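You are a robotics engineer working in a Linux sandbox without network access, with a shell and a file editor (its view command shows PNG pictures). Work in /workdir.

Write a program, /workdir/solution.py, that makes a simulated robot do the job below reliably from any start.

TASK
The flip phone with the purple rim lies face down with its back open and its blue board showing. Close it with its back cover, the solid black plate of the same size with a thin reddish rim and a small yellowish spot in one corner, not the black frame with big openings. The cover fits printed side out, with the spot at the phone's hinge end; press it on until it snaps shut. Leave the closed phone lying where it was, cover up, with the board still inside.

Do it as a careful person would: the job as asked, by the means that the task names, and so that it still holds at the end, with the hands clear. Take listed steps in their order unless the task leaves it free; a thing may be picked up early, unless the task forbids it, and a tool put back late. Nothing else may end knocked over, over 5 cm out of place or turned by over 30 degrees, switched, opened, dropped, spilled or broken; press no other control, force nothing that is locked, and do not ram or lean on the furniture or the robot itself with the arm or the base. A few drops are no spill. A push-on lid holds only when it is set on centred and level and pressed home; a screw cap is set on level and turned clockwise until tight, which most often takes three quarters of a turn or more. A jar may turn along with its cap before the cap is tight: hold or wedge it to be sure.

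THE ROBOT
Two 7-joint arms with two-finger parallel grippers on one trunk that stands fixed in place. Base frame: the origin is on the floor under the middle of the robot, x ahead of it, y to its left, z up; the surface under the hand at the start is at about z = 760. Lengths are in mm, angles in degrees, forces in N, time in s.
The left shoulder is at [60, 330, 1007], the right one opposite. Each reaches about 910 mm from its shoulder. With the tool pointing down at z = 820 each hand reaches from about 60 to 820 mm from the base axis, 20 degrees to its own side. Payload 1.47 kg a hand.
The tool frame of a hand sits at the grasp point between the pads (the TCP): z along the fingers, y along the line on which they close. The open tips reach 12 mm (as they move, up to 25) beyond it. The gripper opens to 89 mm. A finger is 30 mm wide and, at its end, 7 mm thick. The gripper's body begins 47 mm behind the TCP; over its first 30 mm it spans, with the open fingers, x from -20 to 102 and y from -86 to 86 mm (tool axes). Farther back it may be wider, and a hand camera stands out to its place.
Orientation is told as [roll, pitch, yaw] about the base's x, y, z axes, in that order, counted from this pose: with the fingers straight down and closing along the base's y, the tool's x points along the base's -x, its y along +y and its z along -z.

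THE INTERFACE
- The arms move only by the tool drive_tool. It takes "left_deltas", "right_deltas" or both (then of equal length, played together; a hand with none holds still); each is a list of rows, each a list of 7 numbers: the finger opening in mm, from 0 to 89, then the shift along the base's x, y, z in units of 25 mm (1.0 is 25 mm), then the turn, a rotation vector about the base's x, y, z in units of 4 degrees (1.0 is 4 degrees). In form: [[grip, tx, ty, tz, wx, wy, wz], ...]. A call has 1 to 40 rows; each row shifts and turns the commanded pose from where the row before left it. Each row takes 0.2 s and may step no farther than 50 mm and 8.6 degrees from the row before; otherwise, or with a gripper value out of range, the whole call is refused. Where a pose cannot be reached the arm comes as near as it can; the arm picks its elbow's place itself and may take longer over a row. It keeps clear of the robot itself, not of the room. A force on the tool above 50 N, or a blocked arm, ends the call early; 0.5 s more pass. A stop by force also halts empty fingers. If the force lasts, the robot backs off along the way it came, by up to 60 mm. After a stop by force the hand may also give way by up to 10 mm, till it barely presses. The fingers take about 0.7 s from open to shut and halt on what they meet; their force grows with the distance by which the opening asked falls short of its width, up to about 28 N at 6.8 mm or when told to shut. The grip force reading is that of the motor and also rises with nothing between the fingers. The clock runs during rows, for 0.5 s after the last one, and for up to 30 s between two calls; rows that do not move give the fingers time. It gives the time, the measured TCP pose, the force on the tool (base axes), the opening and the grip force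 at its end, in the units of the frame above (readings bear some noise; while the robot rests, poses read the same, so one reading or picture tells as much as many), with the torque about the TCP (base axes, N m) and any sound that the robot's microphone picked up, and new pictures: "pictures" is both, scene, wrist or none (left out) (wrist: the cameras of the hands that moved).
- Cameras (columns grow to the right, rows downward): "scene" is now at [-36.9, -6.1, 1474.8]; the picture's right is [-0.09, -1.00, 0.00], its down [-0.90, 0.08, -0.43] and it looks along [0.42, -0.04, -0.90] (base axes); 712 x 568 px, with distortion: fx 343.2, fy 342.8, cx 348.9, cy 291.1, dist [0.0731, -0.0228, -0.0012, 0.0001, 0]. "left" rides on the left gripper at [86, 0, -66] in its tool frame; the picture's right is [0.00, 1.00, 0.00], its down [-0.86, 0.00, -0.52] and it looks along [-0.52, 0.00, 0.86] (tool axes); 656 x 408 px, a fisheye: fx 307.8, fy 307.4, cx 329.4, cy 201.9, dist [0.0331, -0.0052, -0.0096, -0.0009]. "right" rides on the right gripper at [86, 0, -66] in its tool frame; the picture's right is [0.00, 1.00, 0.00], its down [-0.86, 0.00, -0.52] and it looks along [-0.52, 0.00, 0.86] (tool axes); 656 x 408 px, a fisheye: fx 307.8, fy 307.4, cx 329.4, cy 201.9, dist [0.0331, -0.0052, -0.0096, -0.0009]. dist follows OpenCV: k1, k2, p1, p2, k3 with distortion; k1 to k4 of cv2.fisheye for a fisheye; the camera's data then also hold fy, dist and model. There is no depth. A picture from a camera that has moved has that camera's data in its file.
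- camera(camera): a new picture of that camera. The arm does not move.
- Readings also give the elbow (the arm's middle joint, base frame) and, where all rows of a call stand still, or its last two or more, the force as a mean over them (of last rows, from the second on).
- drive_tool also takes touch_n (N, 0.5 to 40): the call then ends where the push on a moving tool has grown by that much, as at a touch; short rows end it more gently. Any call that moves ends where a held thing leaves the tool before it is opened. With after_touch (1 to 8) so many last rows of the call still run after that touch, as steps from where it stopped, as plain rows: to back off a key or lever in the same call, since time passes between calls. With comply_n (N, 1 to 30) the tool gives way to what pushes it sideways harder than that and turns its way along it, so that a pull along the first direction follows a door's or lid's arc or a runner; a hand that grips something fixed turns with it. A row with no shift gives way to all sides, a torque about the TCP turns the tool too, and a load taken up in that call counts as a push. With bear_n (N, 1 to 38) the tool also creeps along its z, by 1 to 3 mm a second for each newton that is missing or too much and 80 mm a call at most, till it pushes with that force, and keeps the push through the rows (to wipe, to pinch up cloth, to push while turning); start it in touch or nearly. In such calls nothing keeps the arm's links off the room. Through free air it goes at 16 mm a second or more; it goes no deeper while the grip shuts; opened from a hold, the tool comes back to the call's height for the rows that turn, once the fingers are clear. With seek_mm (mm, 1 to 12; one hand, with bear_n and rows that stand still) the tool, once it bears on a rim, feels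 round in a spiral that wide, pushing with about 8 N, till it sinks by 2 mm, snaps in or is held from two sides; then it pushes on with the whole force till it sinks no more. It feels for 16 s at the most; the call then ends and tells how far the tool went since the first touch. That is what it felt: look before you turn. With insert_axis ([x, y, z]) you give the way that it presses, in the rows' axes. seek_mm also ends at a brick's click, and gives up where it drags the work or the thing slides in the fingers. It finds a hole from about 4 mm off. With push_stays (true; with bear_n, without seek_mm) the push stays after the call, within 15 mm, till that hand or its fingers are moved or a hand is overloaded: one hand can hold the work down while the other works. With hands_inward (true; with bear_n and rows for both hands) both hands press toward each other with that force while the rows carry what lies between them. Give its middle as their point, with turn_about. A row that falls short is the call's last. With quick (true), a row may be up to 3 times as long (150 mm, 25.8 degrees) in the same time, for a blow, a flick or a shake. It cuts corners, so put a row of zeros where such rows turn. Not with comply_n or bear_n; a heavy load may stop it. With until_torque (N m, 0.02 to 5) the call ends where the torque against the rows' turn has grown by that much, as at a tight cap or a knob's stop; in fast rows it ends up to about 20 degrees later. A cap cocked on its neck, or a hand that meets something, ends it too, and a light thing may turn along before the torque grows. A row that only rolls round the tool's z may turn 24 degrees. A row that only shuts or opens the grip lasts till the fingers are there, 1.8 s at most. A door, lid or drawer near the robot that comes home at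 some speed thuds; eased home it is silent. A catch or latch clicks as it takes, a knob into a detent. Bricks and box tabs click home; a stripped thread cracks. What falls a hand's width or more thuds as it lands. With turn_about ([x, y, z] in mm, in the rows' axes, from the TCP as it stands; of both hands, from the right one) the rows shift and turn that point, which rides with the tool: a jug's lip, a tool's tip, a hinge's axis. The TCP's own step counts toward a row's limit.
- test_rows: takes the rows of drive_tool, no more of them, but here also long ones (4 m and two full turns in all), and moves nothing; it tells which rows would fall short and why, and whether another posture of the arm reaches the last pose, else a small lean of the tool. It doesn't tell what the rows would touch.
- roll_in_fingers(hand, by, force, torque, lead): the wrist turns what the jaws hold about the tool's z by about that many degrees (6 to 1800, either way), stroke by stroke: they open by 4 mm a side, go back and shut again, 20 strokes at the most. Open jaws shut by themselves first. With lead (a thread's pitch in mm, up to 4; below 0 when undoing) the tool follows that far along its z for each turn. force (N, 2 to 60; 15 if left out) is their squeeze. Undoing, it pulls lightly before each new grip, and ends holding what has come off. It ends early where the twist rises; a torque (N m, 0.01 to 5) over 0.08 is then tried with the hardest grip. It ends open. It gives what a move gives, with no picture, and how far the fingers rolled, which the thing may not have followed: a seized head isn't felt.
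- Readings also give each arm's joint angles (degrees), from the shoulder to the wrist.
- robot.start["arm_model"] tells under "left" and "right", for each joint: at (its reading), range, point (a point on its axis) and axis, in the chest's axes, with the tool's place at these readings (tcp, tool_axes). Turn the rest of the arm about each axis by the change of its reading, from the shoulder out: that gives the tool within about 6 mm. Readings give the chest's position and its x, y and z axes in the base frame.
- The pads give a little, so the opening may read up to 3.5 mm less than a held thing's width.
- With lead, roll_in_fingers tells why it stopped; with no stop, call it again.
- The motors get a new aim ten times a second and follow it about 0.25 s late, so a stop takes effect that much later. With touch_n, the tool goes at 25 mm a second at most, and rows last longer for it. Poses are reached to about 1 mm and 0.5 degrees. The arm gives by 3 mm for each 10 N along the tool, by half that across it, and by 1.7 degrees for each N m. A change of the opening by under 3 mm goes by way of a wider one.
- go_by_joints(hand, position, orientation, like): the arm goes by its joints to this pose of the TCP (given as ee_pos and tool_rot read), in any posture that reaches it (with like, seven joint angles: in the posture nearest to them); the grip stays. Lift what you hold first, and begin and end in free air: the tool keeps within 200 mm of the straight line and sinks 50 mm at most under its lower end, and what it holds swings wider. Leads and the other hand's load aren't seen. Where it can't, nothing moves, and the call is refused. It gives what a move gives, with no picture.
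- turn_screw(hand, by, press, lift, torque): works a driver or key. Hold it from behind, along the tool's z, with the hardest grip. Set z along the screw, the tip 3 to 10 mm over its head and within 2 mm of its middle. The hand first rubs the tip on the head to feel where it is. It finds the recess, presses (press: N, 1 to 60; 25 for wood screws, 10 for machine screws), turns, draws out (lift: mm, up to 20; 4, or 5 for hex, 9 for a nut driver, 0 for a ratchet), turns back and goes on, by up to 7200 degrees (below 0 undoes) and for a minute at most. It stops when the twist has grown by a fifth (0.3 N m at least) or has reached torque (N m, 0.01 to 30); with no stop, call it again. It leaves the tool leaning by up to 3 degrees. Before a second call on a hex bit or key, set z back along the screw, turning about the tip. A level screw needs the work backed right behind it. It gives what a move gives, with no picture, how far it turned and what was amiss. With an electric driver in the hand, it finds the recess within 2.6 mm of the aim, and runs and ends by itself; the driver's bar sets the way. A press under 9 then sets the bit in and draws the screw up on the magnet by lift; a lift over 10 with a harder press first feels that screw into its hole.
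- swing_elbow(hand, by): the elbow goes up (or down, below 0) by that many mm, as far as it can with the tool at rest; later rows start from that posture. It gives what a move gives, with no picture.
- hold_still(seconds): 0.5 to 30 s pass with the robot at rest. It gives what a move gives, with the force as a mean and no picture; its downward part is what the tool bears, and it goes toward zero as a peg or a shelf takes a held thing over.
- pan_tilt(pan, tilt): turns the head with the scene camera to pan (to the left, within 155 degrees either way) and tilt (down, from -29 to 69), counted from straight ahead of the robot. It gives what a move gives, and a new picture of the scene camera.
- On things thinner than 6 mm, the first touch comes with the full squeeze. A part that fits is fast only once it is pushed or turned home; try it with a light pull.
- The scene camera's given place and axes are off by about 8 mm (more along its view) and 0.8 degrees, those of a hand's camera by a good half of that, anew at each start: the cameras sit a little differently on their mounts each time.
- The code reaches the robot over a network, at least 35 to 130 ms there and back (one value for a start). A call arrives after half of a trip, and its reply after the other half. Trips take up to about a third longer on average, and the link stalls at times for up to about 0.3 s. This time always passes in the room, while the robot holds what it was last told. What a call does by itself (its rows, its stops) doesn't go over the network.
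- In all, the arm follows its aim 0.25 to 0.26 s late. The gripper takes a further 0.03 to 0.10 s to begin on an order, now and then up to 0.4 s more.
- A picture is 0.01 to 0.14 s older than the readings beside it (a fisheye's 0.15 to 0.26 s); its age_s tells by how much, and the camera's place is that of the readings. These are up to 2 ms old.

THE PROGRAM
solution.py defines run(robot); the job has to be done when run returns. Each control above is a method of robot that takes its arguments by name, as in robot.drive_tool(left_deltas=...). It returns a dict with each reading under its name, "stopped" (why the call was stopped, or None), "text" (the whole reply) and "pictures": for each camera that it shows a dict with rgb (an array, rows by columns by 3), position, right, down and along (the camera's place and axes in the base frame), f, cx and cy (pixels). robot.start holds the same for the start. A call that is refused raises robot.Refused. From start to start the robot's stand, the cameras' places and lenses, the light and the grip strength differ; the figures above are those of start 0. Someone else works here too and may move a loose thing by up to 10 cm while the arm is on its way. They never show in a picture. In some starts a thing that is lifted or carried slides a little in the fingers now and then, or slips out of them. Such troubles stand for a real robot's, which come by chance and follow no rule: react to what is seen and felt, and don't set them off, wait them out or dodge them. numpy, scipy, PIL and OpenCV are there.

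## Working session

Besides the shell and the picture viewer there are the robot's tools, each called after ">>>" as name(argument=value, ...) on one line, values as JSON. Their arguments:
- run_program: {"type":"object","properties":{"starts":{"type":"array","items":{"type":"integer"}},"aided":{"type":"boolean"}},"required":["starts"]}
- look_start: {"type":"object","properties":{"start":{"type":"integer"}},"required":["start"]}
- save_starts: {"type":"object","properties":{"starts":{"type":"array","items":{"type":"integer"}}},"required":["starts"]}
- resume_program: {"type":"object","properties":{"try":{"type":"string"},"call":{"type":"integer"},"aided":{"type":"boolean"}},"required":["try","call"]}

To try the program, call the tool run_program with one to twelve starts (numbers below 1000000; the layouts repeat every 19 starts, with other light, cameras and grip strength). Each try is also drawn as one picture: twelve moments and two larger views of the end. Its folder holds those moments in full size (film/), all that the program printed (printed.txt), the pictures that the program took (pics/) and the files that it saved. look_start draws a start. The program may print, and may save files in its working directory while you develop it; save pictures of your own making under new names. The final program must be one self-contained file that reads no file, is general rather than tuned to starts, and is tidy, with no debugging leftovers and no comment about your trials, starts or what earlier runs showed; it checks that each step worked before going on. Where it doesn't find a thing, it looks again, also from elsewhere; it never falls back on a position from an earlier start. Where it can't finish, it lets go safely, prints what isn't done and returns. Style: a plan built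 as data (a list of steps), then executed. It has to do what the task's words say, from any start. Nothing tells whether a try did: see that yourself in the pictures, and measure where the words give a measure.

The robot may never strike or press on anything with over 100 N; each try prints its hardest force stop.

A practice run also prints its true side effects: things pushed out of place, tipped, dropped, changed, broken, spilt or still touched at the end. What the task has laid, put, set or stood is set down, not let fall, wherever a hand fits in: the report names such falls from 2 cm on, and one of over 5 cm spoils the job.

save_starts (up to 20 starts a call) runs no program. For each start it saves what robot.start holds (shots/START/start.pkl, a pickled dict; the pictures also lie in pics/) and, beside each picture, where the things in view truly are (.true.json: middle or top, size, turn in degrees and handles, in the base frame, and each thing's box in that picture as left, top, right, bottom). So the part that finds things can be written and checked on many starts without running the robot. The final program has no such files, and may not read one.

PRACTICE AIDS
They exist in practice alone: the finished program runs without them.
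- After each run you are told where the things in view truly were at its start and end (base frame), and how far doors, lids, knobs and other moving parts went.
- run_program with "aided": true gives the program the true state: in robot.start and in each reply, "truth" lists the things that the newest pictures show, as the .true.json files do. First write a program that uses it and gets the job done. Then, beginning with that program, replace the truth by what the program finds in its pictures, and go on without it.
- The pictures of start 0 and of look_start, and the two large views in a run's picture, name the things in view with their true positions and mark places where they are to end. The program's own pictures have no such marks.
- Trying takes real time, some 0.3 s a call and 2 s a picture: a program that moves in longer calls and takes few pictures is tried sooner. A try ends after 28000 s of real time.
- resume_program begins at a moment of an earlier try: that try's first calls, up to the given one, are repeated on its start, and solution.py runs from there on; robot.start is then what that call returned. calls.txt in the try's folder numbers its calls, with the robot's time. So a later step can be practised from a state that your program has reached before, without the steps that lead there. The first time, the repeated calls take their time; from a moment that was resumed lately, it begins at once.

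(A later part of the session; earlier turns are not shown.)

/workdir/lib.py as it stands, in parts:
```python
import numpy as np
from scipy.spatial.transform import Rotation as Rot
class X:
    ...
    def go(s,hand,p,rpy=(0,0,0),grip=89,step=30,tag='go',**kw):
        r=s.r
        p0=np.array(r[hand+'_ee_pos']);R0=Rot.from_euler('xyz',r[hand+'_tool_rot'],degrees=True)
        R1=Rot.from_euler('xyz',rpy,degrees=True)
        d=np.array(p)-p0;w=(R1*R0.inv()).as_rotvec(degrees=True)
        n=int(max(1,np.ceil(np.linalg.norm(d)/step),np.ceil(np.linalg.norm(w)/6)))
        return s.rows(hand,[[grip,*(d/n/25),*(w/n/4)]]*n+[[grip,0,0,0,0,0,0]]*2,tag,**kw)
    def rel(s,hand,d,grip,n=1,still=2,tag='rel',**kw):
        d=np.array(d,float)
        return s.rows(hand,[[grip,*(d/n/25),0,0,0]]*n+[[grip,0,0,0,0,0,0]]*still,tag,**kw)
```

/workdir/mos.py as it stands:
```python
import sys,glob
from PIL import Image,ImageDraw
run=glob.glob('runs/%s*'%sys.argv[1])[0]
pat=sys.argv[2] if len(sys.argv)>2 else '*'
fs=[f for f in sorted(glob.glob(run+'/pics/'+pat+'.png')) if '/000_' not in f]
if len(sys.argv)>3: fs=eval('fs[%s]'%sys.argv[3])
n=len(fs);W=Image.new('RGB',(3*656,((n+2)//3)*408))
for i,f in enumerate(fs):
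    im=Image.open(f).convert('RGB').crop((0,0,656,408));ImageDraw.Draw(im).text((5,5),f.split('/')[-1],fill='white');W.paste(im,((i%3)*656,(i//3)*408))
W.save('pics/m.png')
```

```bash
cd /workdir; cat runs/008*/printed.txt | cut -c1-250; python3 mos.py 008
```

```text
touch t 8.0 [378.7, -79.1, 786.0] [-0.3, 29.9, -0.5] F [-1.2, 0.2, 0.1] None T [0.03, -0.01, 0.02] w 58.1 0.1 stop stopped in row 6 ( []
close t 9.8 [379.5, -78.6, 787.3] [-0.1, 30.4, -0.4] F [-0.5, 1.1, 2.3] [0.04, 0.62, 2.58] T [0.0, -0.03, 0.01] w 51.8 10.8 stop  []
lift t 12.5 [379.8, -79.5, 823.6] [-0.1, 30.4, -0.4] F [0.1, 0.1, -0.5] [-0.27, -0.03, -0.28] T [0.03, 0.0, -0.02] w 51.8 10.3 stop  []
       [('phone', [380.0, 100.0, 773.0], 90.0, 0), ('cover', [380.0, -79.0, 797.0], 90.0, 0)]
left t 17.9 [420.6, 201.7, 849.3] [-64.9, 0.1, -0.1] F [0.4, -0.6, 0.9] [0.18, -0.26, -0.41] T [-0.01, -0.01, 0.01] w 0.0 22.3 stop  []
       [('phone', [380.0, 100.0, 773.0], 90.0, 0), ('cover', [380.0, -79.0, 797.0], 90.0, 0)]
over t 21.3 [378.1, 102.3, 823.9] [-0.2, 30.3, -0.4] F [0.0, 0.8, -0.1] [-0.11, 0.06, -0.24] T [-0.03, 0.04, 0.02] w 51.8 10.6 stop  []
       [('phone', [380.0, 100.0, 773.0], 90.0, 0), ('cover', [379.0, 102.0, 798.0], 90.0, 0)]
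   L [('phone', [380.0, 100.0, 773.0], 90.0, 0, [767.0, 779.0]), ('cover', [379.0, 102.0, 798.0], 90.0, 0, [797.0, 799.0]), ('board', [380.0, 100.0, 774.0], 90.0, 4, [767.0, 781.0])]
near t 23.3 [378.1, 101.2, 812.8] [-0.2, 30.3, -0.4] F [0.3, 0.4, -0.6] [0.16, 0.11, -0.22] T [-0.01, 0.0, 0.0] w 51.8 10.3 stop  []
       [('phone', [380.0, 100.0, 773.0], 90.0, 0), ('cover', [379.0, 101.0, 787.0], 90.0, 0)]
touch t 26.6 [379.3, 100.3, 807.5] [-0.2, 30.3, -0.4] F [0.5, -0.3, 0.3] None T [-0.01, 0.01, -0.02] w 51.8 11.0 stop stopped in row 13  []
       [('phone', [380.0, 101.0, 773.0], 90.0, 0), ('cover', [380.0, 100.0, 781.0], 90.0, 0)]
   L [('phone', [380.0, 101.0, 773.0], 90.0, 0, [767.0, 779.0]), ('cover', [380.0, 100.0, 781.0], 90.0, 0, [780.0, 782.0]), ('board', [380.0, 101.0, 774.0], 90.0, 4, [767.0, 781.0])]
push t 28.2 [379.5, 100.4, 807.3] [-0.2, 30.3, -0.4] F [-0.7, -0.6, 2.2] [-0.4, -0.1, 2.4] T [-0.01, -0.01, 0.01] w 51.8 10.7 stop  []
push t 29.6 [378.3, 100.4, 806.6] [-0.2, 30.3, -0.4] F [0.8, 1.0, 0.2] [0.13, 0.24, 0.76] T [0.0, -0.04, 0.0] w 51.8 10.7 stop  ['heard: snap']
push t 31.1 [378.3, 100.5, 806.5] [-0.1, 30.2, -0.4] F [0.5, -0.9, 4.7] [0.74, -0.9, 4.07] T [0.0, -0.01, 0.02] w 51.8 10.7 stop  []
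push t 32.5 [378.3, 100.5, 806.5] [-0.1, 30.2, -0.4] F [1.0, -0.8, 3.5] [0.13, -0.67, 3.93] T [-0.01, -0.05, -0.01] w 51.8 10.5 stop  []
push t 33.9 [378.3, 100.5, 806.5] [-0.1, 30.2, -0.4] F [0.3, -1.4, 7.2] [-0.17, -1.22, 6.13] T [-0.06, -0.01, 0.02] w 51.8 11.0 stop  []
push t 35.4 [379.4, 101.5, 806.3] [-0.1, 30.2, -0.3] F [-1.6, -2.3, 9.8] [-1.09, -2.37, 10.07] T [-0.07, 0.01, 0.0] w 51.8 11.1 stop  []
   L [('phone', [380.0, 101.0, 773.0], 90.0, 0, [767.0, 779.0]), ('cover', [380.0, 101.0, 780.0], 90.0, 0, [779.0, 781.0]), ('board', [379.0, 101.0, 774.0], 90.0, 4, [767.0, 781.0])]
open t 37.6 [379.4, 101.5, 806.5] [-0.2, 30.2, -0.3] F [-0.3, 0.9, 0.7] [-0.17, -0.11, 0.13] T [0.01, 0.02, 0.02] w 60.1 0.1 stop  []
       [('phone', [380.0, 101.0, 773.0], 90.0, 0), ('cover', [380.0, 101.0, 780.0], 90.0, 0)]
up t 39.5 [380.6, 101.0, 831.7] [-0.2, 30.2, -0.3] F [0.3, 0.4, -0.9] [0.08, -0.16, 0.34] T [-0.04, -0.02, 0.01] w 60.1 0.1 stop  []
       [('phone', [380.0, 101.0, 773.0], 90.0, 0), ('cover', [380.0, 101.0, 780.0], 90.0, 0)]
   L [('phone', [380.0, 101.0, 773.0], 90.0, 0, [767.0, 779.0]), ('cover', [380.0, 101.0, 780.0], 90.0, 0, [779.0, 781.0]), ('board', [379.0, 101.0, 774.0], 90.0, 4, [767.0, 781.0])]
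```

View /workdir/pics/m.png

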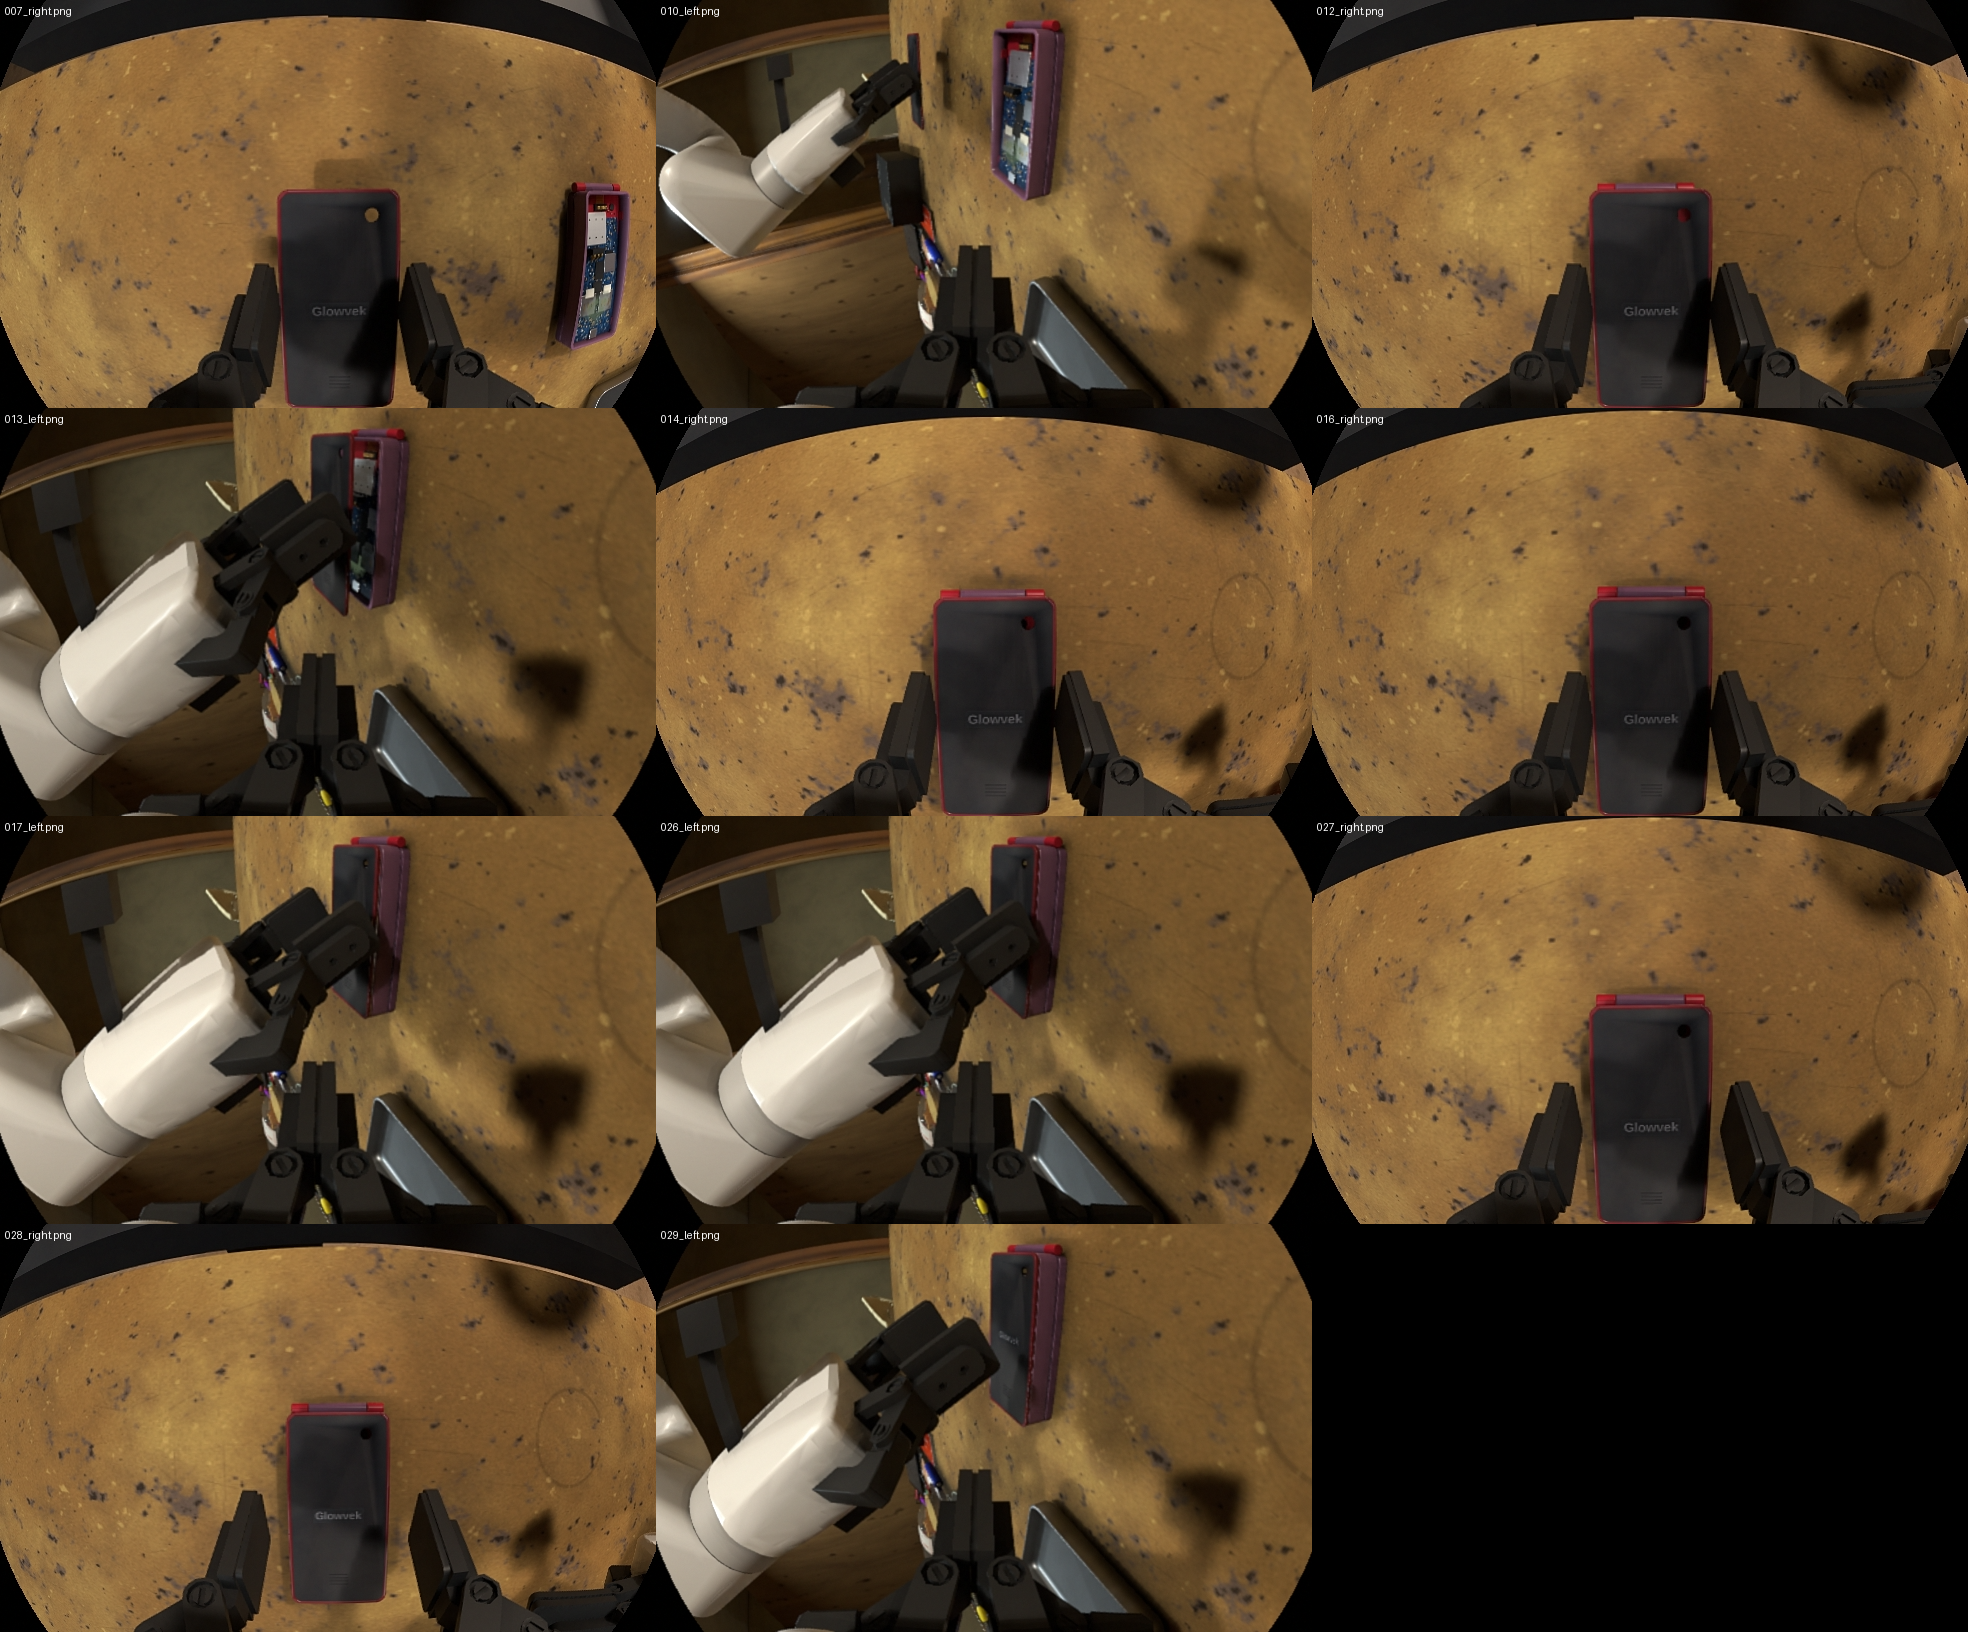

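```bash
cd /workdir; cat > exp.py <<'E'
def run(robot):
    x=X(robot)
    T={t['name']:t for t in robot.start['truth']}
    c=np.array(T['phone back cover']['centre']);p=np.array(T['flip phone']['centre'])
    mode={(430,100):0,(380,50):1,(380,100):2}[(int(p[0]),int(p[1]))]
    x.go('left',[400,300,1100])
    R='right'
    th=30;t=np.radians(th);g=48
    h=22*np.cos(t)+15*np.sin(t); dx=22*np.sin(t)-15*np.cos(t)
    x.go(R,[c[0]+dx,c[1],760+h+22],(0,th,0),grip=58)
    x.go(R,[c[0]+dx,c[1],760+h+5],(0,th,0),grip=58)
    x.rel(R,[0,0,-15],58,n=15,still=0,touch_n=2)
    r=x.rel(R,[0,0,0],g,n=1,still=4,tag='close')
    off=np.array(r['right_ee_pos'])-c; rot0=r['right_tool_rot']
    r=x.rel(R,[0,0,30],g,n=8)
    for a in (5,4,3,2.5,2,1.5,1,0):
        d=np.zeros(3);yaw=0
        if mode<2:d[mode]=a
        else: yaw=1.5*a
        tgt=p+off+d;tgt[2]=812
        for k in range(3): x.go(R,tgt,(rot0[0],rot0[1],rot0[2]+yaw),grip=g,step=15)
        r=x.rel(R,[0,0,-10],g,n=20,still=0,touch_n=1.5);z=r['right_ee_pos'];s='snap' in r['text']
        r=x.rel(R,[0,0,-4],g,n=8,still=3,pictures='wrist',tag='push');s=s or 'snap' in r['text']
        print('a',a,'touch',np.round(np.array(z)-p-off,1),'end',np.round(np.array(r['right_ee_pos'])-p-off,1),round(r['right_tool_rot'][2]-rot0[2],1),s)
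        if s: break
        x.rel(R,[0,0,10],g,n=3)
    x.rel(R,[0,0,12],g,n=6,tag='pull',pictures='wrist')
    x.rel(R,[0,0,-15],g,n=15,still=0,touch_n=1.5)
    x.rel(R,[0,0,0],60,n=1,still=3)
    x.rel(R,[0,0,30],60,n=3,still=3)
    for e in (-42,42,0):
        x.go(R,[p[0]+e,p[1],815],(0,0,0),grip=0)
        x.rel(R,[0,0,-15],0,n=15,still=0,touch_n=1.5,tag='t')
        x.rel(R,[0,0,-6],0,n=6,still=3,tag='press')
        x.rel(R,[0,0,15],0,n=2)
E
cat lib.py exp.py > solution.py
```

```text
(no output)
```

>>> run_program(starts=[0,1,2], aided=true)

```text
start 0: the program ran to its end; ended at 91 s after 45 calls; force stops 0; side effects: none; picture: runs/009_start0/film.png
truly, at the start (base frame, mm): flip phone middle [430.0, 100.0, 773.0], turned 90.0 degrees; alcohol spray trigger middle [590.0, 369.0, 940.0], turned to -0.0 degrees (shut 0.0, open 20.0); phone back cover middle [430.0, -80.0, 761.0], turned 90.0 degrees; parts tray middle [585.0, 200.0, 768.0], turned 90.0 degrees; alcohol spray middle [590.0, 400.0, 872.0], turned 90.0 degrees; phone main board middle [430.0, 100.0, 774.0], turned 90.0 degrees; dead battery tin middle [585.0, 318.0, 777.0], turned 90.0 degrees; flip phone lid middle [430.0, 100.0, 763.0], turned to -0.0 degrees (shut 0.0, open 160.0); folded bubble wrap middle [756.0, 214.0, 768.0], turned 73.0 degrees; inverter carton middle [680.0, -329.0, 796.0], turned 105.0 degrees; plastic jar middle [728.0, 12.0, 801.0], turned 86.0 degrees; glue tube middle [776.0, 123.0, 782.0], turned 58.0 degrees; radio board middle [758.0, 99.0, 761.0], turned 98.0 degrees; screen guard pack middle [721.0, -272.0, 763.0], turned 100.0 degrees; navy round cell middle [757.0, -177.0, 769.0], turned 92.0 degrees; loudspeaker middle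 [751.0, -54.0, 773.0], turned 90.0 degrees
truly, at the end (base frame, mm): flip phone middle [432.0, 101.0, 773.0], turned 90.0 degrees; phone back cover middle [432.0, 101.0, 780.0], turned 90.0 degrees; phone main board middle [432.0, 101.0, 774.0], turned 90.0 degrees; flip phone lid middle [432.0, 101.0, 763.0], turned to -0.0 degrees (shut 0.0, open 160.0); parts tray middle [585.0, 200.0, 768.0], turned 90.0 degrees; dead battery tin middle [585.0, 318.0, 777.0], turned 90.0 degrees; plastic jar middle [728.0, 12.0, 801.0], turned 86.0 degrees; radio board middle [758.0, 99.0, 761.0], turned 98.0 degrees; alcohol spray middle [590.0, 400.0, 872.0], turned 90.0 degrees; glue tube middle [776.0, 123.0, 782.0], turned 58.0 degrees; folded bubble wrap middle [756.0, 214.0, 768.0], turned 73.0 degrees; loudspeaker middle [751.0, -54.0, 773.0], turned 90.0 degrees; bright round cell middle [809.0, 164.0, 785.0], turned 70.0 degrees; card reader case lid middle [808.0, 175.0, 775.0], turned 117.0 degrees; card reader middle [808.0, 175.0, 765.0], turned 117.0 degrees; card reader case middle [808.0, 175.0, 767.0], turned 117.0 degrees
truly, parts that move: alcohol spray trigger turns from 0 (shut) to 20 (open) degrees: -0 at the start, -0 to -0 on the way, -0 at the end; flip phone lid turns from 0 (shut) to 160 (open) degrees: -0 at the start, -0 to 1.8 on the way, -0 at the end
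close t 9.4 [428.2, -80.0, 787.1] [0.0, 29.8, 0.3] F [0.9, -0.4, 1.6] [0.61, -0.17, 2.31] T [0.01, 0.0, 0.06] w 52.1 11.0 stop  []
push t 24.2 [434.2, 101.1, 805.9] [0.1, 29.4, 0.4] F [-1.2, -0.7, 7.5] [-1.49, -0.76, 7.59] T [-0.04, 0.04, -0.01] w 52.1 10.2 stop  []
       [('phone', [430.0, 100.0, 773.0], 90.0, 0), ('cover', [436.0, 101.0, 780.0], 90.0, 0)]
a 5 touch [5.3 0.6 7.2] end [6.  1.1 6.8] 0.1 False
push t 35.7 [433.2, 101.6, 806.1] [0.1, 29.3, 0.4] F [-1.4, -0.5, 7.1] [-1.57, -0.69, 7.3] T [-0.06, 0.05, 0.0] w 52.1 10.7 stop  []
       [('phone', [430.0, 100.0, 773.0], 90.0, 0), ('cover', [435.0, 102.0, 780.0], 90.0, 0)]
a 4 touch [4.  0.9 7.2] end [5.  1.6 7. ] 0.1 False
push t 47.0 [432.7, 100.3, 805.8] [0.2, 29.6, 0.4] F [0.4, -1.0, 7.6] [-0.73, -1.65, 7.23] T [-0.05, -0.01, 0.01] w 52.1 10.8 stop  []
       [('phone', [430.0, 100.0, 773.0], 90.0, 0), ('cover', [434.0, 101.0, 780.0], 90.0, 0)]
a 3 touch [ 4.4 -0.2  6.9] end [4.5 0.3 6.7] 0.1 False
push t 57.6 [430.9, 100.5, 806.5] [0.1, 29.8, 0.4] F [-1.5, -1.4, 6.8] [-1.45, -1.4, 6.66] T [-0.01, 0.02, 0.04] w 52.1 10.6 stop  ['heard: snap']
       [('phone', [432.0, 100.0, 773.0], 90.0, 0), ('cover', [432.0, 100.0, 780.0], 90.0, 0)]
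a 2.5 touch [3.  0.5 8.6] end [2.7 0.5 7.4] 0.1 True
pull t 59.8 [430.7, 100.8, 815.5] [0.1, 29.8, 0.3] F [-0.4, -0.1, -0.7] [-0.32, 0.07, -0.36] T [-0.02, 0.0, 0.02] w 52.1 10.4 stop  []
       [('phone', [432.0, 101.0, 782.0], 90.0, 0), ('cover', [432.0, 101.0, 789.0], 90.0, 0)]
t t 71.1 [388.3, 99.7, 805.4] [-0.2, -0.1, 0.1] F [0.2, -0.7, -0.1] None T [0.03, 0.0, -0.02] w 0.0 21.8 stop stopped in row 12  []
press t 73.5 [389.2, 101.7, 805.0] [0.0, -0.3, 0.0] F [-2.9, -3.1, 9.4] [-1.56, -2.46, 10.12] T [-0.06, 0.01, 0.03] w 0.0 22.4 stop  []
t t 79.2 [471.7, 100.8, 805.3] [-0.2, -0.1, 0.1] F [0.2, -0.3, 0.7] None T [-0.01, -0.02, -0.03] w 0.0 21.8 stop stopped in row 12  []
press t 81.5 [472.0, 101.1, 804.9] [0.0, -0.1, 0.1] F [-1.4, -1.4, 9.4] [-1.08, -1.88, 9.12] T [-0.02, 0.06, 0.01] w 0.0 21.7 stop  []
t t 87.2 [430.6, 100.2, 805.3] [0.2, 0.0, 0.0] F [1.0, 1.1, 0.3] None T [-0.01, 0.0, 0.02] w 0.0 22.2 stop stopped in row 12  []
press t 89.5 [431.1, 100.6, 805.0] [0.5, -0.2, -0.1] F [-1.6, -1.2, 9.4] [-1.39, -1.85, 8.95] T [-0.04, 0.02, 0.02] w 0.0 22.0 stop  []

start 1: the program ran to its end; ended at 80 s after 39 calls; force stops 0; side effects: none; picture: runs/009_start1/film.png
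truly, at the start (base frame, mm): flip phone middle [380.0, 50.0, 773.0], turned 90.0 degrees; phone main board middle [380.0, 50.0, 774.0], turned 90.0 degrees; flip phone lid middle [380.0, 50.0, 763.0], turned to -0.0 degrees (shut 0.0, open 160.0); parts tray middle [535.0, 150.0, 768.0], turned 90.0 degrees; alcohol spray trigger middle [540.0, 320.0, 940.0], turned to -0.0 degrees (shut 0.0, open 20.0); dead battery tin middle [535.0, 268.0, 777.0], turned 90.0 degrees; phone back cover middle [380.0, -130.0, 761.0], turned 90.0 degrees; alcohol spray middle [540.0, 350.0, 872.0], turned 90.0 degrees; plastic jar middle [678.0, -38.0, 801.0], turned 86.0 degrees; glue tube middle [725.0, 73.0, 782.0], turned 58.0 degrees; folded bubble wrap middle [706.0, 164.0, 768.0], turned 73.0 degrees; radio board middle [708.0, 49.0, 761.0], turned 98.0 degrees; bright round cell middle [759.0, 114.0, 785.0], turned 70.0 degrees; inverter carton middle [630.0, -379.0, 796.0], turned 105.0 degrees; card reader case lid middle [758.0, 125.0, 775.0], turned 117.0 degrees; card reader middle [758.0, 125.0, 765.0], turned 117.0 degrees
truly, at the end (base frame, mm): flip phone middle [381.0, 53.0, 773.0], turned 90.0 degrees; phone back cover middle [381.0, 53.0, 780.0], turned 90.0 degrees; phone main board middle [381.0, 53.0, 774.0], turned 90.0 degrees; flip phone lid middle [381.0, 53.0, 763.0], turned to -0.0 degrees (shut 0.0, open 160.0); parts tray middle [535.0, 150.0, 768.0], turned 90.0 degrees; alcohol spray trigger middle [540.0, 320.0, 940.0], turned to -0.0 degrees (shut 0.0, open 20.0); dead battery tin middle [535.0, 268.0, 777.0], turned 90.0 degrees; alcohol spray middle [540.0, 350.0, 872.0], turned 90.0 degrees; plastic jar middle [678.0, -38.0, 801.0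], turned 86.0 degrees; radio board middle [708.0, 49.0, 761.0], turned 98.0 degrees; glue tube middle [725.0, 73.0, 782.0], turned 58.0 degrees; folded bubble wrap middle [706.0, 164.0, 768.0], turned 73.0 degrees; loudspeaker middle [701.0, -104.0, 773.0], turned 90.0 degrees; bright round cell middle [759.0, 114.0, 785.0], turned 70.0 degrees; card reader case lid middle [758.0, 125.0, 775.0], turned 117.0 degrees; card reader middle [758.0, 125.0, 765.0], turned 117.0 degrees
truly, parts that move: flip phone lid turns from 0 (shut) to 160 (open) degrees: -0 at the start, -0 to 1.7 on the way, -0 at the end; alcohol spray trigger turns from 0 (shut) to 20 (open) degrees: -0 at the start, -0 to -0 on the way, -0 at the end
close t 10.4 [378.3, -131.3, 787.2] [0.0, 29.9, 0.0] F [0.7, -1.6, 3.6] [0.56, -0.76, 2.3] T [-0.04, -0.03, 0.01] w 52.1 6.6 stop  []
push t 24.8 [378.2, 54.4, 805.9] [0.2, 29.6, 0.1] F [-1.7, -1.3, 9.4] [-1.66, -0.72, 8.5] T [-0.09, 0.04, -0.03] w 52.1 7.0 stop  []
       [('phone', [380.0, 51.0, 773.0], 90.0, 0), ('cover', [380.0, 55.0, 780.0], 90.0, 0)]
a 5 touch [-0.9  5.1  6.8] end [-0.1  5.7  6.7] 0.1 False
push t 35.4 [379.1, 53.7, 806.0] [-0.1, 30.3, 0.0] F [-1.6, -1.1, 7.5] [-1.25, -1.39, 6.61] T [-0.01, -0.03, 0.03] w 52.1 7.0 stop  []
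       [('phone', [380.0, 51.0, 773.0], 90.0, 0), ('cover', [381.0, 54.0, 780.0], 90.0, 0)]
a 4 touch [0.7 4.1 8.4] end [0.8 5.  6.8] 0.0 False
push t 46.4 [378.0, 52.5, 806.1] [0.0, 30.2, 0.0] F [-2.1, -0.5, 6.7] [-1.02, -0.53, 6.34] T [-0.04, 0.02, 0.02] w 52.1 7.3 stop  ['heard: snap']
       [('phone', [380.0, 52.0, 773.0], 90.0, 0), ('cover', [380.0, 52.0, 780.0], 90.0, 0)]
a 3 touch [-0.4  3.3  8.1] end [-0.3  3.8  6.9] 0.0 True
pull t 48.6 [377.7, 51.5, 815.5] [-0.2, 30.3, -0.1] F [0.6, 0.1, -1.5] [-0.07, 0.07, -0.95] T [0.0, -0.02, -0.05] w 52.1 7.0 stop  []
       [('phone', [379.0, 51.0, 782.0], 90.0, 0), ('cover', [379.0, 51.0, 789.0], 90.0, 0)]
t t 59.8 [337.9, 50.7, 805.4] [-0.1, -0.1, 0.1] F [0.5, -0.6, 0.9] None T [0.01, 0.01, -0.01] w 0.0 15.8 stop stopped in row 13  []
press t 62.2 [338.5, 51.3, 805.1] [0.1, -0.2, 0.1] F [-2.5, -2.8, 12.1] [-2.39, -2.88, 12.3] T [-0.08, 0.04, 0.01] w 0.0 16.2 stop  []
t t 68.1 [422.1, 50.4, 805.4] [-0.1, -0.1, 0.1] F [-0.5, 0.4, 0.3] None T [0.03, 0.01, 0.0] w 0.0 16.0 stop stopped in row 12  []
press t 70.5 [422.9, 51.2, 805.0] [0.1, -0.1, 0.1] F [-1.7, -1.9, 11.7] [-3.07, -1.77, 10.85] T [-0.04, 0.13, 0.02] w 0.0 16.5 stop  []
t t 76.1 [380.0, 50.3, 805.5] [0.1, 0.3, 0.1] F [0.1, -0.6, 0.2] None T [0.03, -0.04, 0.02] w 0.0 16.1 stop stopped in row 12  []
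press t 78.4 [380.8, 51.2, 805.1] [0.3, 0.2, 0.1] F [-1.9, -2.8, 11.7] [-2.56, -2.51, 12.02] T [-0.04, 0.06, 0.01] w 0.0 16.1 stop  []

start 2: the program ran to its end; ended at 59 s after 27 calls; force stops 0; side effects: none; picture: runs/009_start2/film.png
truly, at the start (base frame, mm): flip phone middle [380.0, 100.0, 773.0], turned 90.0 degrees; alcohol spray trigger middle [540.0, 370.0, 940.0], turned to -0.0 degrees (shut 0.0, open 20.0); parts tray middle [535.0, 200.0, 768.0], turned 90.0 degrees; dead battery tin middle [535.0, 318.0, 777.0], turned 90.0 degrees; phone main board middle [380.0, 100.0, 774.0], turned 90.0 degrees; battery spring pins middle [370.0, 92.0, 775.0], slid to -0.0 (shut 0.0, open 3.0); alcohol spray middle [540.0, 400.0, 872.0], turned 90.0 degrees; flip phone lid middle [380.0, 100.0, 763.0], turned to -0.0 degrees (shut 0.0, open 160.0); folded bubble wrap middle [706.0, 214.0, 768.0], turned 73.0 degrees; plastic jar middle [678.0, 12.0, 801.0], turned 86.0 degrees; glue tube middle [725.0, 123.0, 782.0], turned 58.0 degrees; display spring pins middle [338.0, 100.0, 771.0], slid to -0.0 (shut 0.0, open 1.0); radio board middle [708.0, 99.0, 761.0], turned 98.0 degrees; bright round cell middle [759.0, 164.0, 785.0], turned 70.0 degrees; phone back cover middle [380.0, -80.0, 761.0], turned 90.0 degrees; card reader case lid middle [758.0, 175.0, 775.0], turned 117.0 degrees
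truly, at the end (base frame, mm): flip phone middle [381.0, 101.0, 773.0], turned 90.0 degrees; phone back cover middle [381.0, 101.0, 780.0], turned 98.0 degrees; battery spring pins middle [371.0, 93.0, 775.0], slid to -0.0 (shut 0.0, open 3.0); phone main board middle [381.0, 101.0, 774.0], turned 90.0 degrees; flip phone lid middle [381.0, 101.0, 763.0], turned to -0.0 degrees (shut 0.0, open 160.0); display spring pins middle [339.0, 101.0, 771.0], slid to -0.0 (shut 0.0, open 1.0); parts tray middle [535.0, 200.0, 768.0], turned 90.0 degrees; alcohol spray trigger middle [540.0, 370.0, 940.0], turned to -0.0 degrees (shut 0.0, open 20.0); dead battery tin middle [535.0, 318.0, 777.0], turned 90.0 degrees; plastic jar middle [678.0, 12.0, 801.0], turned 86.0 degrees; alcohol spray middle [540.0, 400.0, 872.0], turned 90.0 degrees; radio board middle [708.0, 99.0, 761.0], turned 98.0 degrees; glue tube middle [725.0, 123.0, 782.0], turned 58.0 degrees; folded bubble wrap middle [706.0, 214.0, 768.0], turned 73.0 degrees; loudspeaker middle [701.0, -54.0, 773.0], turned 90.0 degrees; bright round cell middle [759.0, 164.0, 785.0], turned 70.0 degrees
truly, parts that move: alcohol spray trigger turns from 0 (shut) to 20 (open) degrees: -0 at the start, -0 to -0 on the way, -0 at the end; battery spring pins slides from 0 (shut) to 3 (open) mm: -0 at the start, -0 to -0 on the way, -0 at the end; flip phone lid turns from 0 (shut) to 160 (open) degrees: -0 at the start, -0 to 1.7 on the way, -0 at the end; display spring pins slides from 0 (shut) to 1 (open) mm: -0 at the start, -0 to -0 on the way, -0 at the end
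close t 10.5 [378.4, -79.4, 787.1] [0.0, 30.0, -0.2] F [1.0, -0.4, 3.2] [0.65, -0.1, 2.26] T [-0.07, -0.03, 0.0] w 52.0 8.6 stop  []
push t 24.6 [379.4, 102.1, 806.3] [0.2, 30.0, 7.5] F [-0.5, -1.3, 4.6] [-0.21, -0.86, 4.83] T [-0.1, 0.02, 0.01] w 52.0 8.4 stop  ['heard: snap']
       [('phone', [381.0, 102.0, 773.0], 90.0, 0), ('cover', [381.0, 102.0, 780.0], 98.0, 0)]
a 5 touch [0.3 0.4 8.5] end [1.  1.5 7.2] 7.7 True
pull t 26.9 [378.4, 101.6, 815.3] [0.4, 30.0, 7.6] F [0.1, 0.2, 0.4] [-0.31, 0.03, -0.89] T [0.05, 0.01, 0.02] w 52.0 8.1 stop  []
       [('phone', [380.0, 102.0, 782.0], 90.0, 0), ('cover', [380.0, 102.0, 789.0], 98.0, 0)]
t t 38.3 [338.2, 99.8, 805.6] [0.1, 0.1, -0.3] F [-0.5, -0.5, 0.6] None T [0.0, 0.0, 0.02] w 0.0 22.1 stop stopped in row 12  []
press t 40.7 [339.4, 101.0, 804.9] [0.5, -0.1, -0.4] F [-1.3, -2.2, 12.7] [-1.38, -2.7, 13.08] T [-0.04, -0.03, -0.01] w 0.0 21.8 stop  []
t t 46.8 [422.5, 100.1, 805.4] [0.1, 0.0, 0.0] F [0.0, -0.4, 0.3] None T [0.02, -0.01, -0.03] w 0.0 21.5 stop stopped in row 13  []
press t 49.2 [422.8, 101.0, 804.9] [0.3, -0.1, 0.0] F [-1.3, -2.4, 10.7] [-1.95, -2.48, 10.26] T [-0.07, 0.14, 0.01] w 0.0 21.7 stop  []
t t 54.8 [380.1, 102.1, 805.3] [-0.4, 0.0, 0.1] F [-0.3, -0.8, -0.5] None T [0.0, 0.02, -0.05] w 0.0 22.1 stop stopped in row 12  []
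press t 57.2 [381.4, 102.6, 805.0] [-0.1, -0.1, 0.1] F [-2.8, -1.4, 10.6] [-1.29, -1.37, 10.6] T [-0.03, 0.06, 0.0] w 0.0 21.8 stop  []
```

```bash
cd /workdir; for r in 009 010 011; do echo == $r; grep -v '^push' runs/$r*/printed.txt | cut -c1-190; done
```

```text
== 009
runs/009_start0/printed.txt:close t 9.4 [428.2, -80.0, 787.1] [0.0, 29.8, 0.3] F [0.9, -0.4, 1.6] [0.61, -0.17, 2.31] T [0.01, 0.0, 0.06] w 52.1 11.0 stop  []
runs/009_start0/printed.txt:       [('phone', [430.0, 100.0, 773.0], 90.0, 0), ('cover', [436.0, 101.0, 780.0], 90.0, 0)]
runs/009_start0/printed.txt:a 5 touch [5.3 0.6 7.2] end [6.  1.1 6.8] 0.1 False
runs/009_start0/printed.txt:       [('phone', [430.0, 100.0, 773.0], 90.0, 0), ('cover', [435.0, 102.0, 780.0], 90.0, 0)]
runs/009_start0/printed.txt:a 4 touch [4.  0.9 7.2] end [5.  1.6 7. ] 0.1 False
runs/009_start0/printed.txt:       [('phone', [430.0, 100.0, 773.0], 90.0, 0), ('cover', [434.0, 101.0, 780.0], 90.0, 0)]
runs/009_start0/printed.txt:a 3 touch [ 4.4 -0.2  6.9] end [4.5 0.3 6.7] 0.1 False
runs/009_start0/printed.txt:       [('phone', [432.0, 100.0, 773.0], 90.0, 0), ('cover', [432.0, 100.0, 780.0], 90.0, 0)]
runs/009_start0/printed.txt:a 2.5 touch [3.  0.5 8.6] end [2.7 0.5 7.4] 0.1 True
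runs/009_start0/printed.txt:pull t 59.8 [430.7, 100.8, 815.5] [0.1, 29.8, 0.3] F [-0.4, -0.1, -0.7] [-0.32, 0.07, -0.36] T [-0.02, 0.0, 0.02] w 52.1 10.4 stop  []
runs/009_start0/printed.txt:       [('phone', [432.0, 101.0, 782.0], 90.0, 0), ('cover', [432.0, 101.0, 789.0], 90.0, 0)]
runs/009_start0/printed.txt:t t 71.1 [388.3, 99.7, 805.4] [-0.2, -0.1, 0.1] F [0.2, -0.7, -0.1] None T [0.03, 0.0, -0.02] w 0.0 21.8 stop stopped in row 12  []
runs/009_start0/printed.txt:press t 73.5 [389.2, 101.7, 805.0] [0.0, -0.3, 0.0] F [-2.9, -3.1, 9.4] [-1.56, -2.46, 10.12] T [-0.06, 0.01, 0.03] w 0.0 22.4 stop  []
runs/009_start0/printed.txt:t t 79.2 [471.7, 100.8, 805.3] [-0.2, -0.1, 0.1] F [0.2, -0.3, 0.7] None T [-0.01, -0.02, -0.03] w 0.0 21.8 stop stopped in row 12  []
runs/009_start0/printed.txt:press t 81.5 [472.0, 101.1, 804.9] [0.0, -0.1, 0.1] F [-1.4, -1.4, 9.4] [-1.08, -1.88, 9.12] T [-0.02, 0.06, 0.01] w 0.0 21.7 stop  []
runs/009_start0/printed.txt:t t 87.2 [430.6, 100.2, 805.3] [0.2, 0.0, 0.0] F [1.0, 1.1, 0.3] None T [-0.01, 0.0, 0.02] w 0.0 22.2 stop stopped in row 12  []
runs/009_start0/printed.txt:press t 89.5 [431.1, 100.6, 805.0] [0.5, -0.2, -0.1] F [-1.6, -1.2, 9.4] [-1.39, -1.85, 8.95] T [-0.04, 0.02, 0.02] w 0.0 22.0 stop  []
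runs/009_start1/printed.txt:close t 10.4 [378.3, -131.3, 787.2] [0.0, 29.9, 0.0] F [0.7, -1.6, 3.6] [0.56, -0.76, 2.3] T [-0.04, -0.03, 0.01] w 52.1 6.6 stop  []
runs/009_start1/printed.txt:       [('phone', [380.0, 51.0, 773.0], 90.0, 0), ('cover', [380.0, 55.0, 780.0], 90.0, 0)]
runs/009_start1/printed.txt:a 5 touch [-0.9  5.1  6.8] end [-0.1  5.7  6.7] 0.1 False
runs/009_start1/printed.txt:       [('phone', [380.0, 51.0, 773.0], 90.0, 0), ('cover', [381.0, 54.0, 780.0], 90.0, 0)]
runs/009_start1/printed.txt:a 4 touch [0.7 4.1 8.4] end [0.8 5.  6.8] 0.0 False
runs/009_start1/printed.txt:       [('phone', [380.0, 52.0, 773.0], 90.0, 0), ('cover', [380.0, 52.0, 780.0], 90.0, 0)]
runs/009_start1/printed.txt:a 3 touch [-0.4  3.3  8.1] end [-0.3  3.8  6.9] 0.0 True
runs/009_start1/printed.txt:pull t 48.6 [377.7, 51.5, 815.5] [-0.2, 30.3, -0.1] F [0.6, 0.1, -1.5] [-0.07, 0.07, -0.95] T [0.0, -0.02, -0.05] w 52.1 7.0 stop  []
runs/009_start1/printed.txt:       [('phone', [379.0, 51.0, 782.0], 90.0, 0), ('cover', [379.0, 51.0, 789.0], 90.0, 0)]
runs/009_start1/printed.txt:t t 59.8 [337.9, 50.7, 805.4] [-0.1, -0.1, 0.1] F [0.5, -0.6, 0.9] None T [0.01, 0.01, -0.01] w 0.0 15.8 stop stopped in row 13  []
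runs/009_start1/printed.txt:press t 62.2 [338.5, 51.3, 805.1] [0.1, -0.2, 0.1] F [-2.5, -2.8, 12.1] [-2.39, -2.88, 12.3] T [-0.08, 0.04, 0.01] w 0.0 16.2 stop  []
runs/009_start1/printed.txt:t t 68.1 [422.1, 50.4, 805.4] [-0.1, -0.1, 0.1] F [-0.5, 0.4, 0.3] None T [0.03, 0.01, 0.0] w 0.0 16.0 stop stopped in row 12  []
runs/009_start1/printed.txt:press t 70.5 [422.9, 51.2, 805.0] [0.1, -0.1, 0.1] F [-1.7, -1.9, 11.7] [-3.07, -1.77, 10.85] T [-0.04, 0.13, 0.02] w 0.0 16.5 stop  []
runs/009_start1/printed.txt:t t 76.1 [380.0, 50.3, 805.5] [0.1, 0.3, 0.1] F [0.1, -0.6, 0.2] None T [0.03, -0.04, 0.02] w 0.0 16.1 stop stopped in row 12  []
runs/009_start1/printed.txt:press t 78.4 [380.8, 51.2, 805.1] [0.3, 0.2, 0.1] F [-1.9, -2.8, 11.7] [-2.56, -2.51, 12.02] T [-0.04, 0.06, 0.01] w 0.0 16.1 stop  []
runs/009_start2/printed.txt:close t 10.5 [378.4, -79.4, 787.1] [0.0, 30.0, -0.2] F [1.0, -0.4, 3.2] [0.65, -0.1, 2.26] T [-0.07, -0.03, 0.0] w 52.0 8.6 stop  []
runs/009_start2/printed.txt:       [('phone', [381.0, 102.0, 773.0], 90.0, 0), ('cover', [381.0, 102.0, 780.0], 98.0, 0)]
runs/009_start2/printed.txt:a 5 touch [0.3 0.4 8.5] end [1.  1.5 7.2] 7.7 True
runs/009_start2/printed.txt:pull t 26.9 [378.4, 101.6, 815.3] [0.4, 30.0, 7.6] F [0.1, 0.2, 0.4] [-0.31, 0.03, -0.89] T [0.05, 0.01, 0.02] w 52.0 8.1 stop  []
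runs/009_start2/printed.txt:       [('phone', [380.0, 102.0, 782.0], 90.0, 0), ('cover', [380.0, 102.0, 789.0], 98.0, 0)]
runs/009_start2/printed.txt:t t 38.3 [338.2, 99.8, 805.6] [0.1, 0.1, -0.3] F [-0.5, -0.5, 0.6] None T [0.0, 0.0, 0.02] w 0.0 22.1 stop stopped in row 12  []
runs/009_start2/printed.txt:press t 40.7 [339.4, 101.0, 804.9] [0.5, -0.1, -0.4] F [-1.3, -2.2, 12.7] [-1.38, -2.7, 13.08] T [-0.04, -0.03, -0.01] w 0.0 21.8 stop  []
runs/009_start2/printed.txt:t t 46.8 [422.5, 100.1, 805.4] [0.1, 0.0, 0.0] F [0.0, -0.4, 0.3] None T [0.02, -0.01, -0.03] w 0.0 21.5 stop stopped in row 13  []
runs/009_start2/printed.txt:press t 49.2 [422.8, 101.0, 804.9] [0.3, -0.1, 0.0] F [-1.3, -2.4, 10.7] [-1.95, -2.48, 10.26] T [-0.07, 0.14, 0.01] w 0.0 21.7 stop  []
runs/009_start2/printed.txt:t t 54.8 [380.1, 102.1, 805.3] [-0.4, 0.0, 0.1] F [-0.3, -0.8, -0.5] None T [0.0, 0.02, -0.05] w 0.0 22.1 stop stopped in row 12  []
runs/009_start2/printed.txt:press t 57.2 [381.4, 102.6, 805.0] [-0.1, -0.1, 0.1] F [-2.8, -1.4, 10.6] [-1.29, -1.37, 10.6] T [-0.03, 0.06, 0.0] w 0.0 21.8 stop  []
== 010
== 011grep: runs/010*/printed.txt: No such file or directory
grep: runs/011*/printed.txt: No such file or directory
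```

```bash
cd /workdir; python3 - <<'E'
s=open('lib.py').read()
s=s.replace("import numpy as np\n","import numpy as np, pickle\nLOG=open('log.txt','w')\ndef print(*a): LOG.write(' '.join(map(str,a))+'\\n');LOG.flush()\n")
open('lib.py','w').write(s)
E
cat > exp.py <<'E'
def run(robot):
    x=X(robot);R='right';D=[];T={}
    def upd(r):
        for t in r.get('truth',[]): T[t['name']]=t
        return np.array(T['phone back cover']['centre']),np.array(T['flip phone']['centre'])
    def snap(tag):
        r=x.r;upd(r)
        D.append(dict(tag=tag,pic=r['pictures']['right'],truth={k:v for k,v in T.items() if k in('phone back cover','flip phone')},**{k:r['right_'+k] for k in('ee_pos','tool_rot','width')}))
        pickle.dump(D,open('data.pkl','wb'))
    def cam(p,yaw,th,g,tag):
        M=Rot.from_euler('xyz',(0,th,yaw),degrees=True).as_matrix()@np.diag([-1,1,-1.])
        x.go(R,np.array(p)-M@[86,0,-66],(0,th,yaw),grip=g)
        x.rel(R,[0,0,0],g,still=1,pictures='wrist',tag=tag);snap(tag)
    l=robot.start['left_ee_pos']
    x.go('left',[l[0],l[1],1100]);x.go('left',[330,380,1100])
    cam([400,-20,1080],0,25,89,'survey');c,p=upd(x.r)
    cam([p[0]+20,p[1],779+170],0,25,89,'phoneA');c,p=upd(x.r)
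    cam([p[0]-10,p[1]+5,779+160],-40,20,89,'phoneB');c,p=upd(x.r)
    cam([c[0],c[1],760+190],-40,20,89,'coverA');c,p=upd(x.r)
    cam([c[0]-10,c[1],760+170],0,25,89,'coverB');c,p=upd(x.r)
    th=25;t=np.radians(th);g=48
    h=22*np.cos(t)+15*np.sin(t); dx=22*np.sin(t)-15*np.cos(t)
    for i in range(3):
        yaw=T['phone back cover']['yaw']-90;c0=c
        x.go(R,[c[0]+dx,c[1],760+h+10],(0,th,yaw),grip=58)
        x.go(R,[c[0]+dx,c[1],760+h+8],(0,th,yaw),grip=58,tag='pre',pictures='wrist');snap('pre');c,p=upd(x.r)
        if np.linalg.norm(c-c0)<2:break
        x.rel(R,[0,0,30],58)
    x.rel(R,[0,0,-15],58,n=15,still=0,touch_n=2,tag='touch')
    r=x.rel(R,[0,0,0],g,n=1,still=4,tag='close')
    off=np.array(r['right_ee_pos'])-c
    x.rel(R,[0,0,10],g,n=4,tag='lift',pictures='wrist');snap('held')
    x.rel(R,[0,0,20],g,n=4,tag='lift')
    tgt=p+off;tgt[2]=816
    x.go(R,tgt+[50,0,0],(0,th,0),grip=g,step=15,tag='carry')
    x.rel(R,[0,0,0],g,still=1,pictures='wrist',tag='peek');snap('peek')
    x.go(R,tgt+[0,0,-4],(0,th,0),grip=g,step=15,tag='carry')
    x.go(R,tgt+[0,0,-4],(0,th,0),grip=g,step=15,pictures='wrist',tag='hover');snap('hover')
    x.rel(R,[0,0,-10],g,n=20,still=0,touch_n=1.5,tag='touch')
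    x.rel(R,[0,0,-4],g,n=8,still=3,tag='push')
    x.rel(R,[0,0,0],60,n=1,still=3)
    x.rel(R,[0,0,30],60,n=3,still=3)
    cam([p[0]+20,p[1],779+170],0,25,89,'done')
E
cat lib.py exp.py > solution.py
```

```text
(no output)
```

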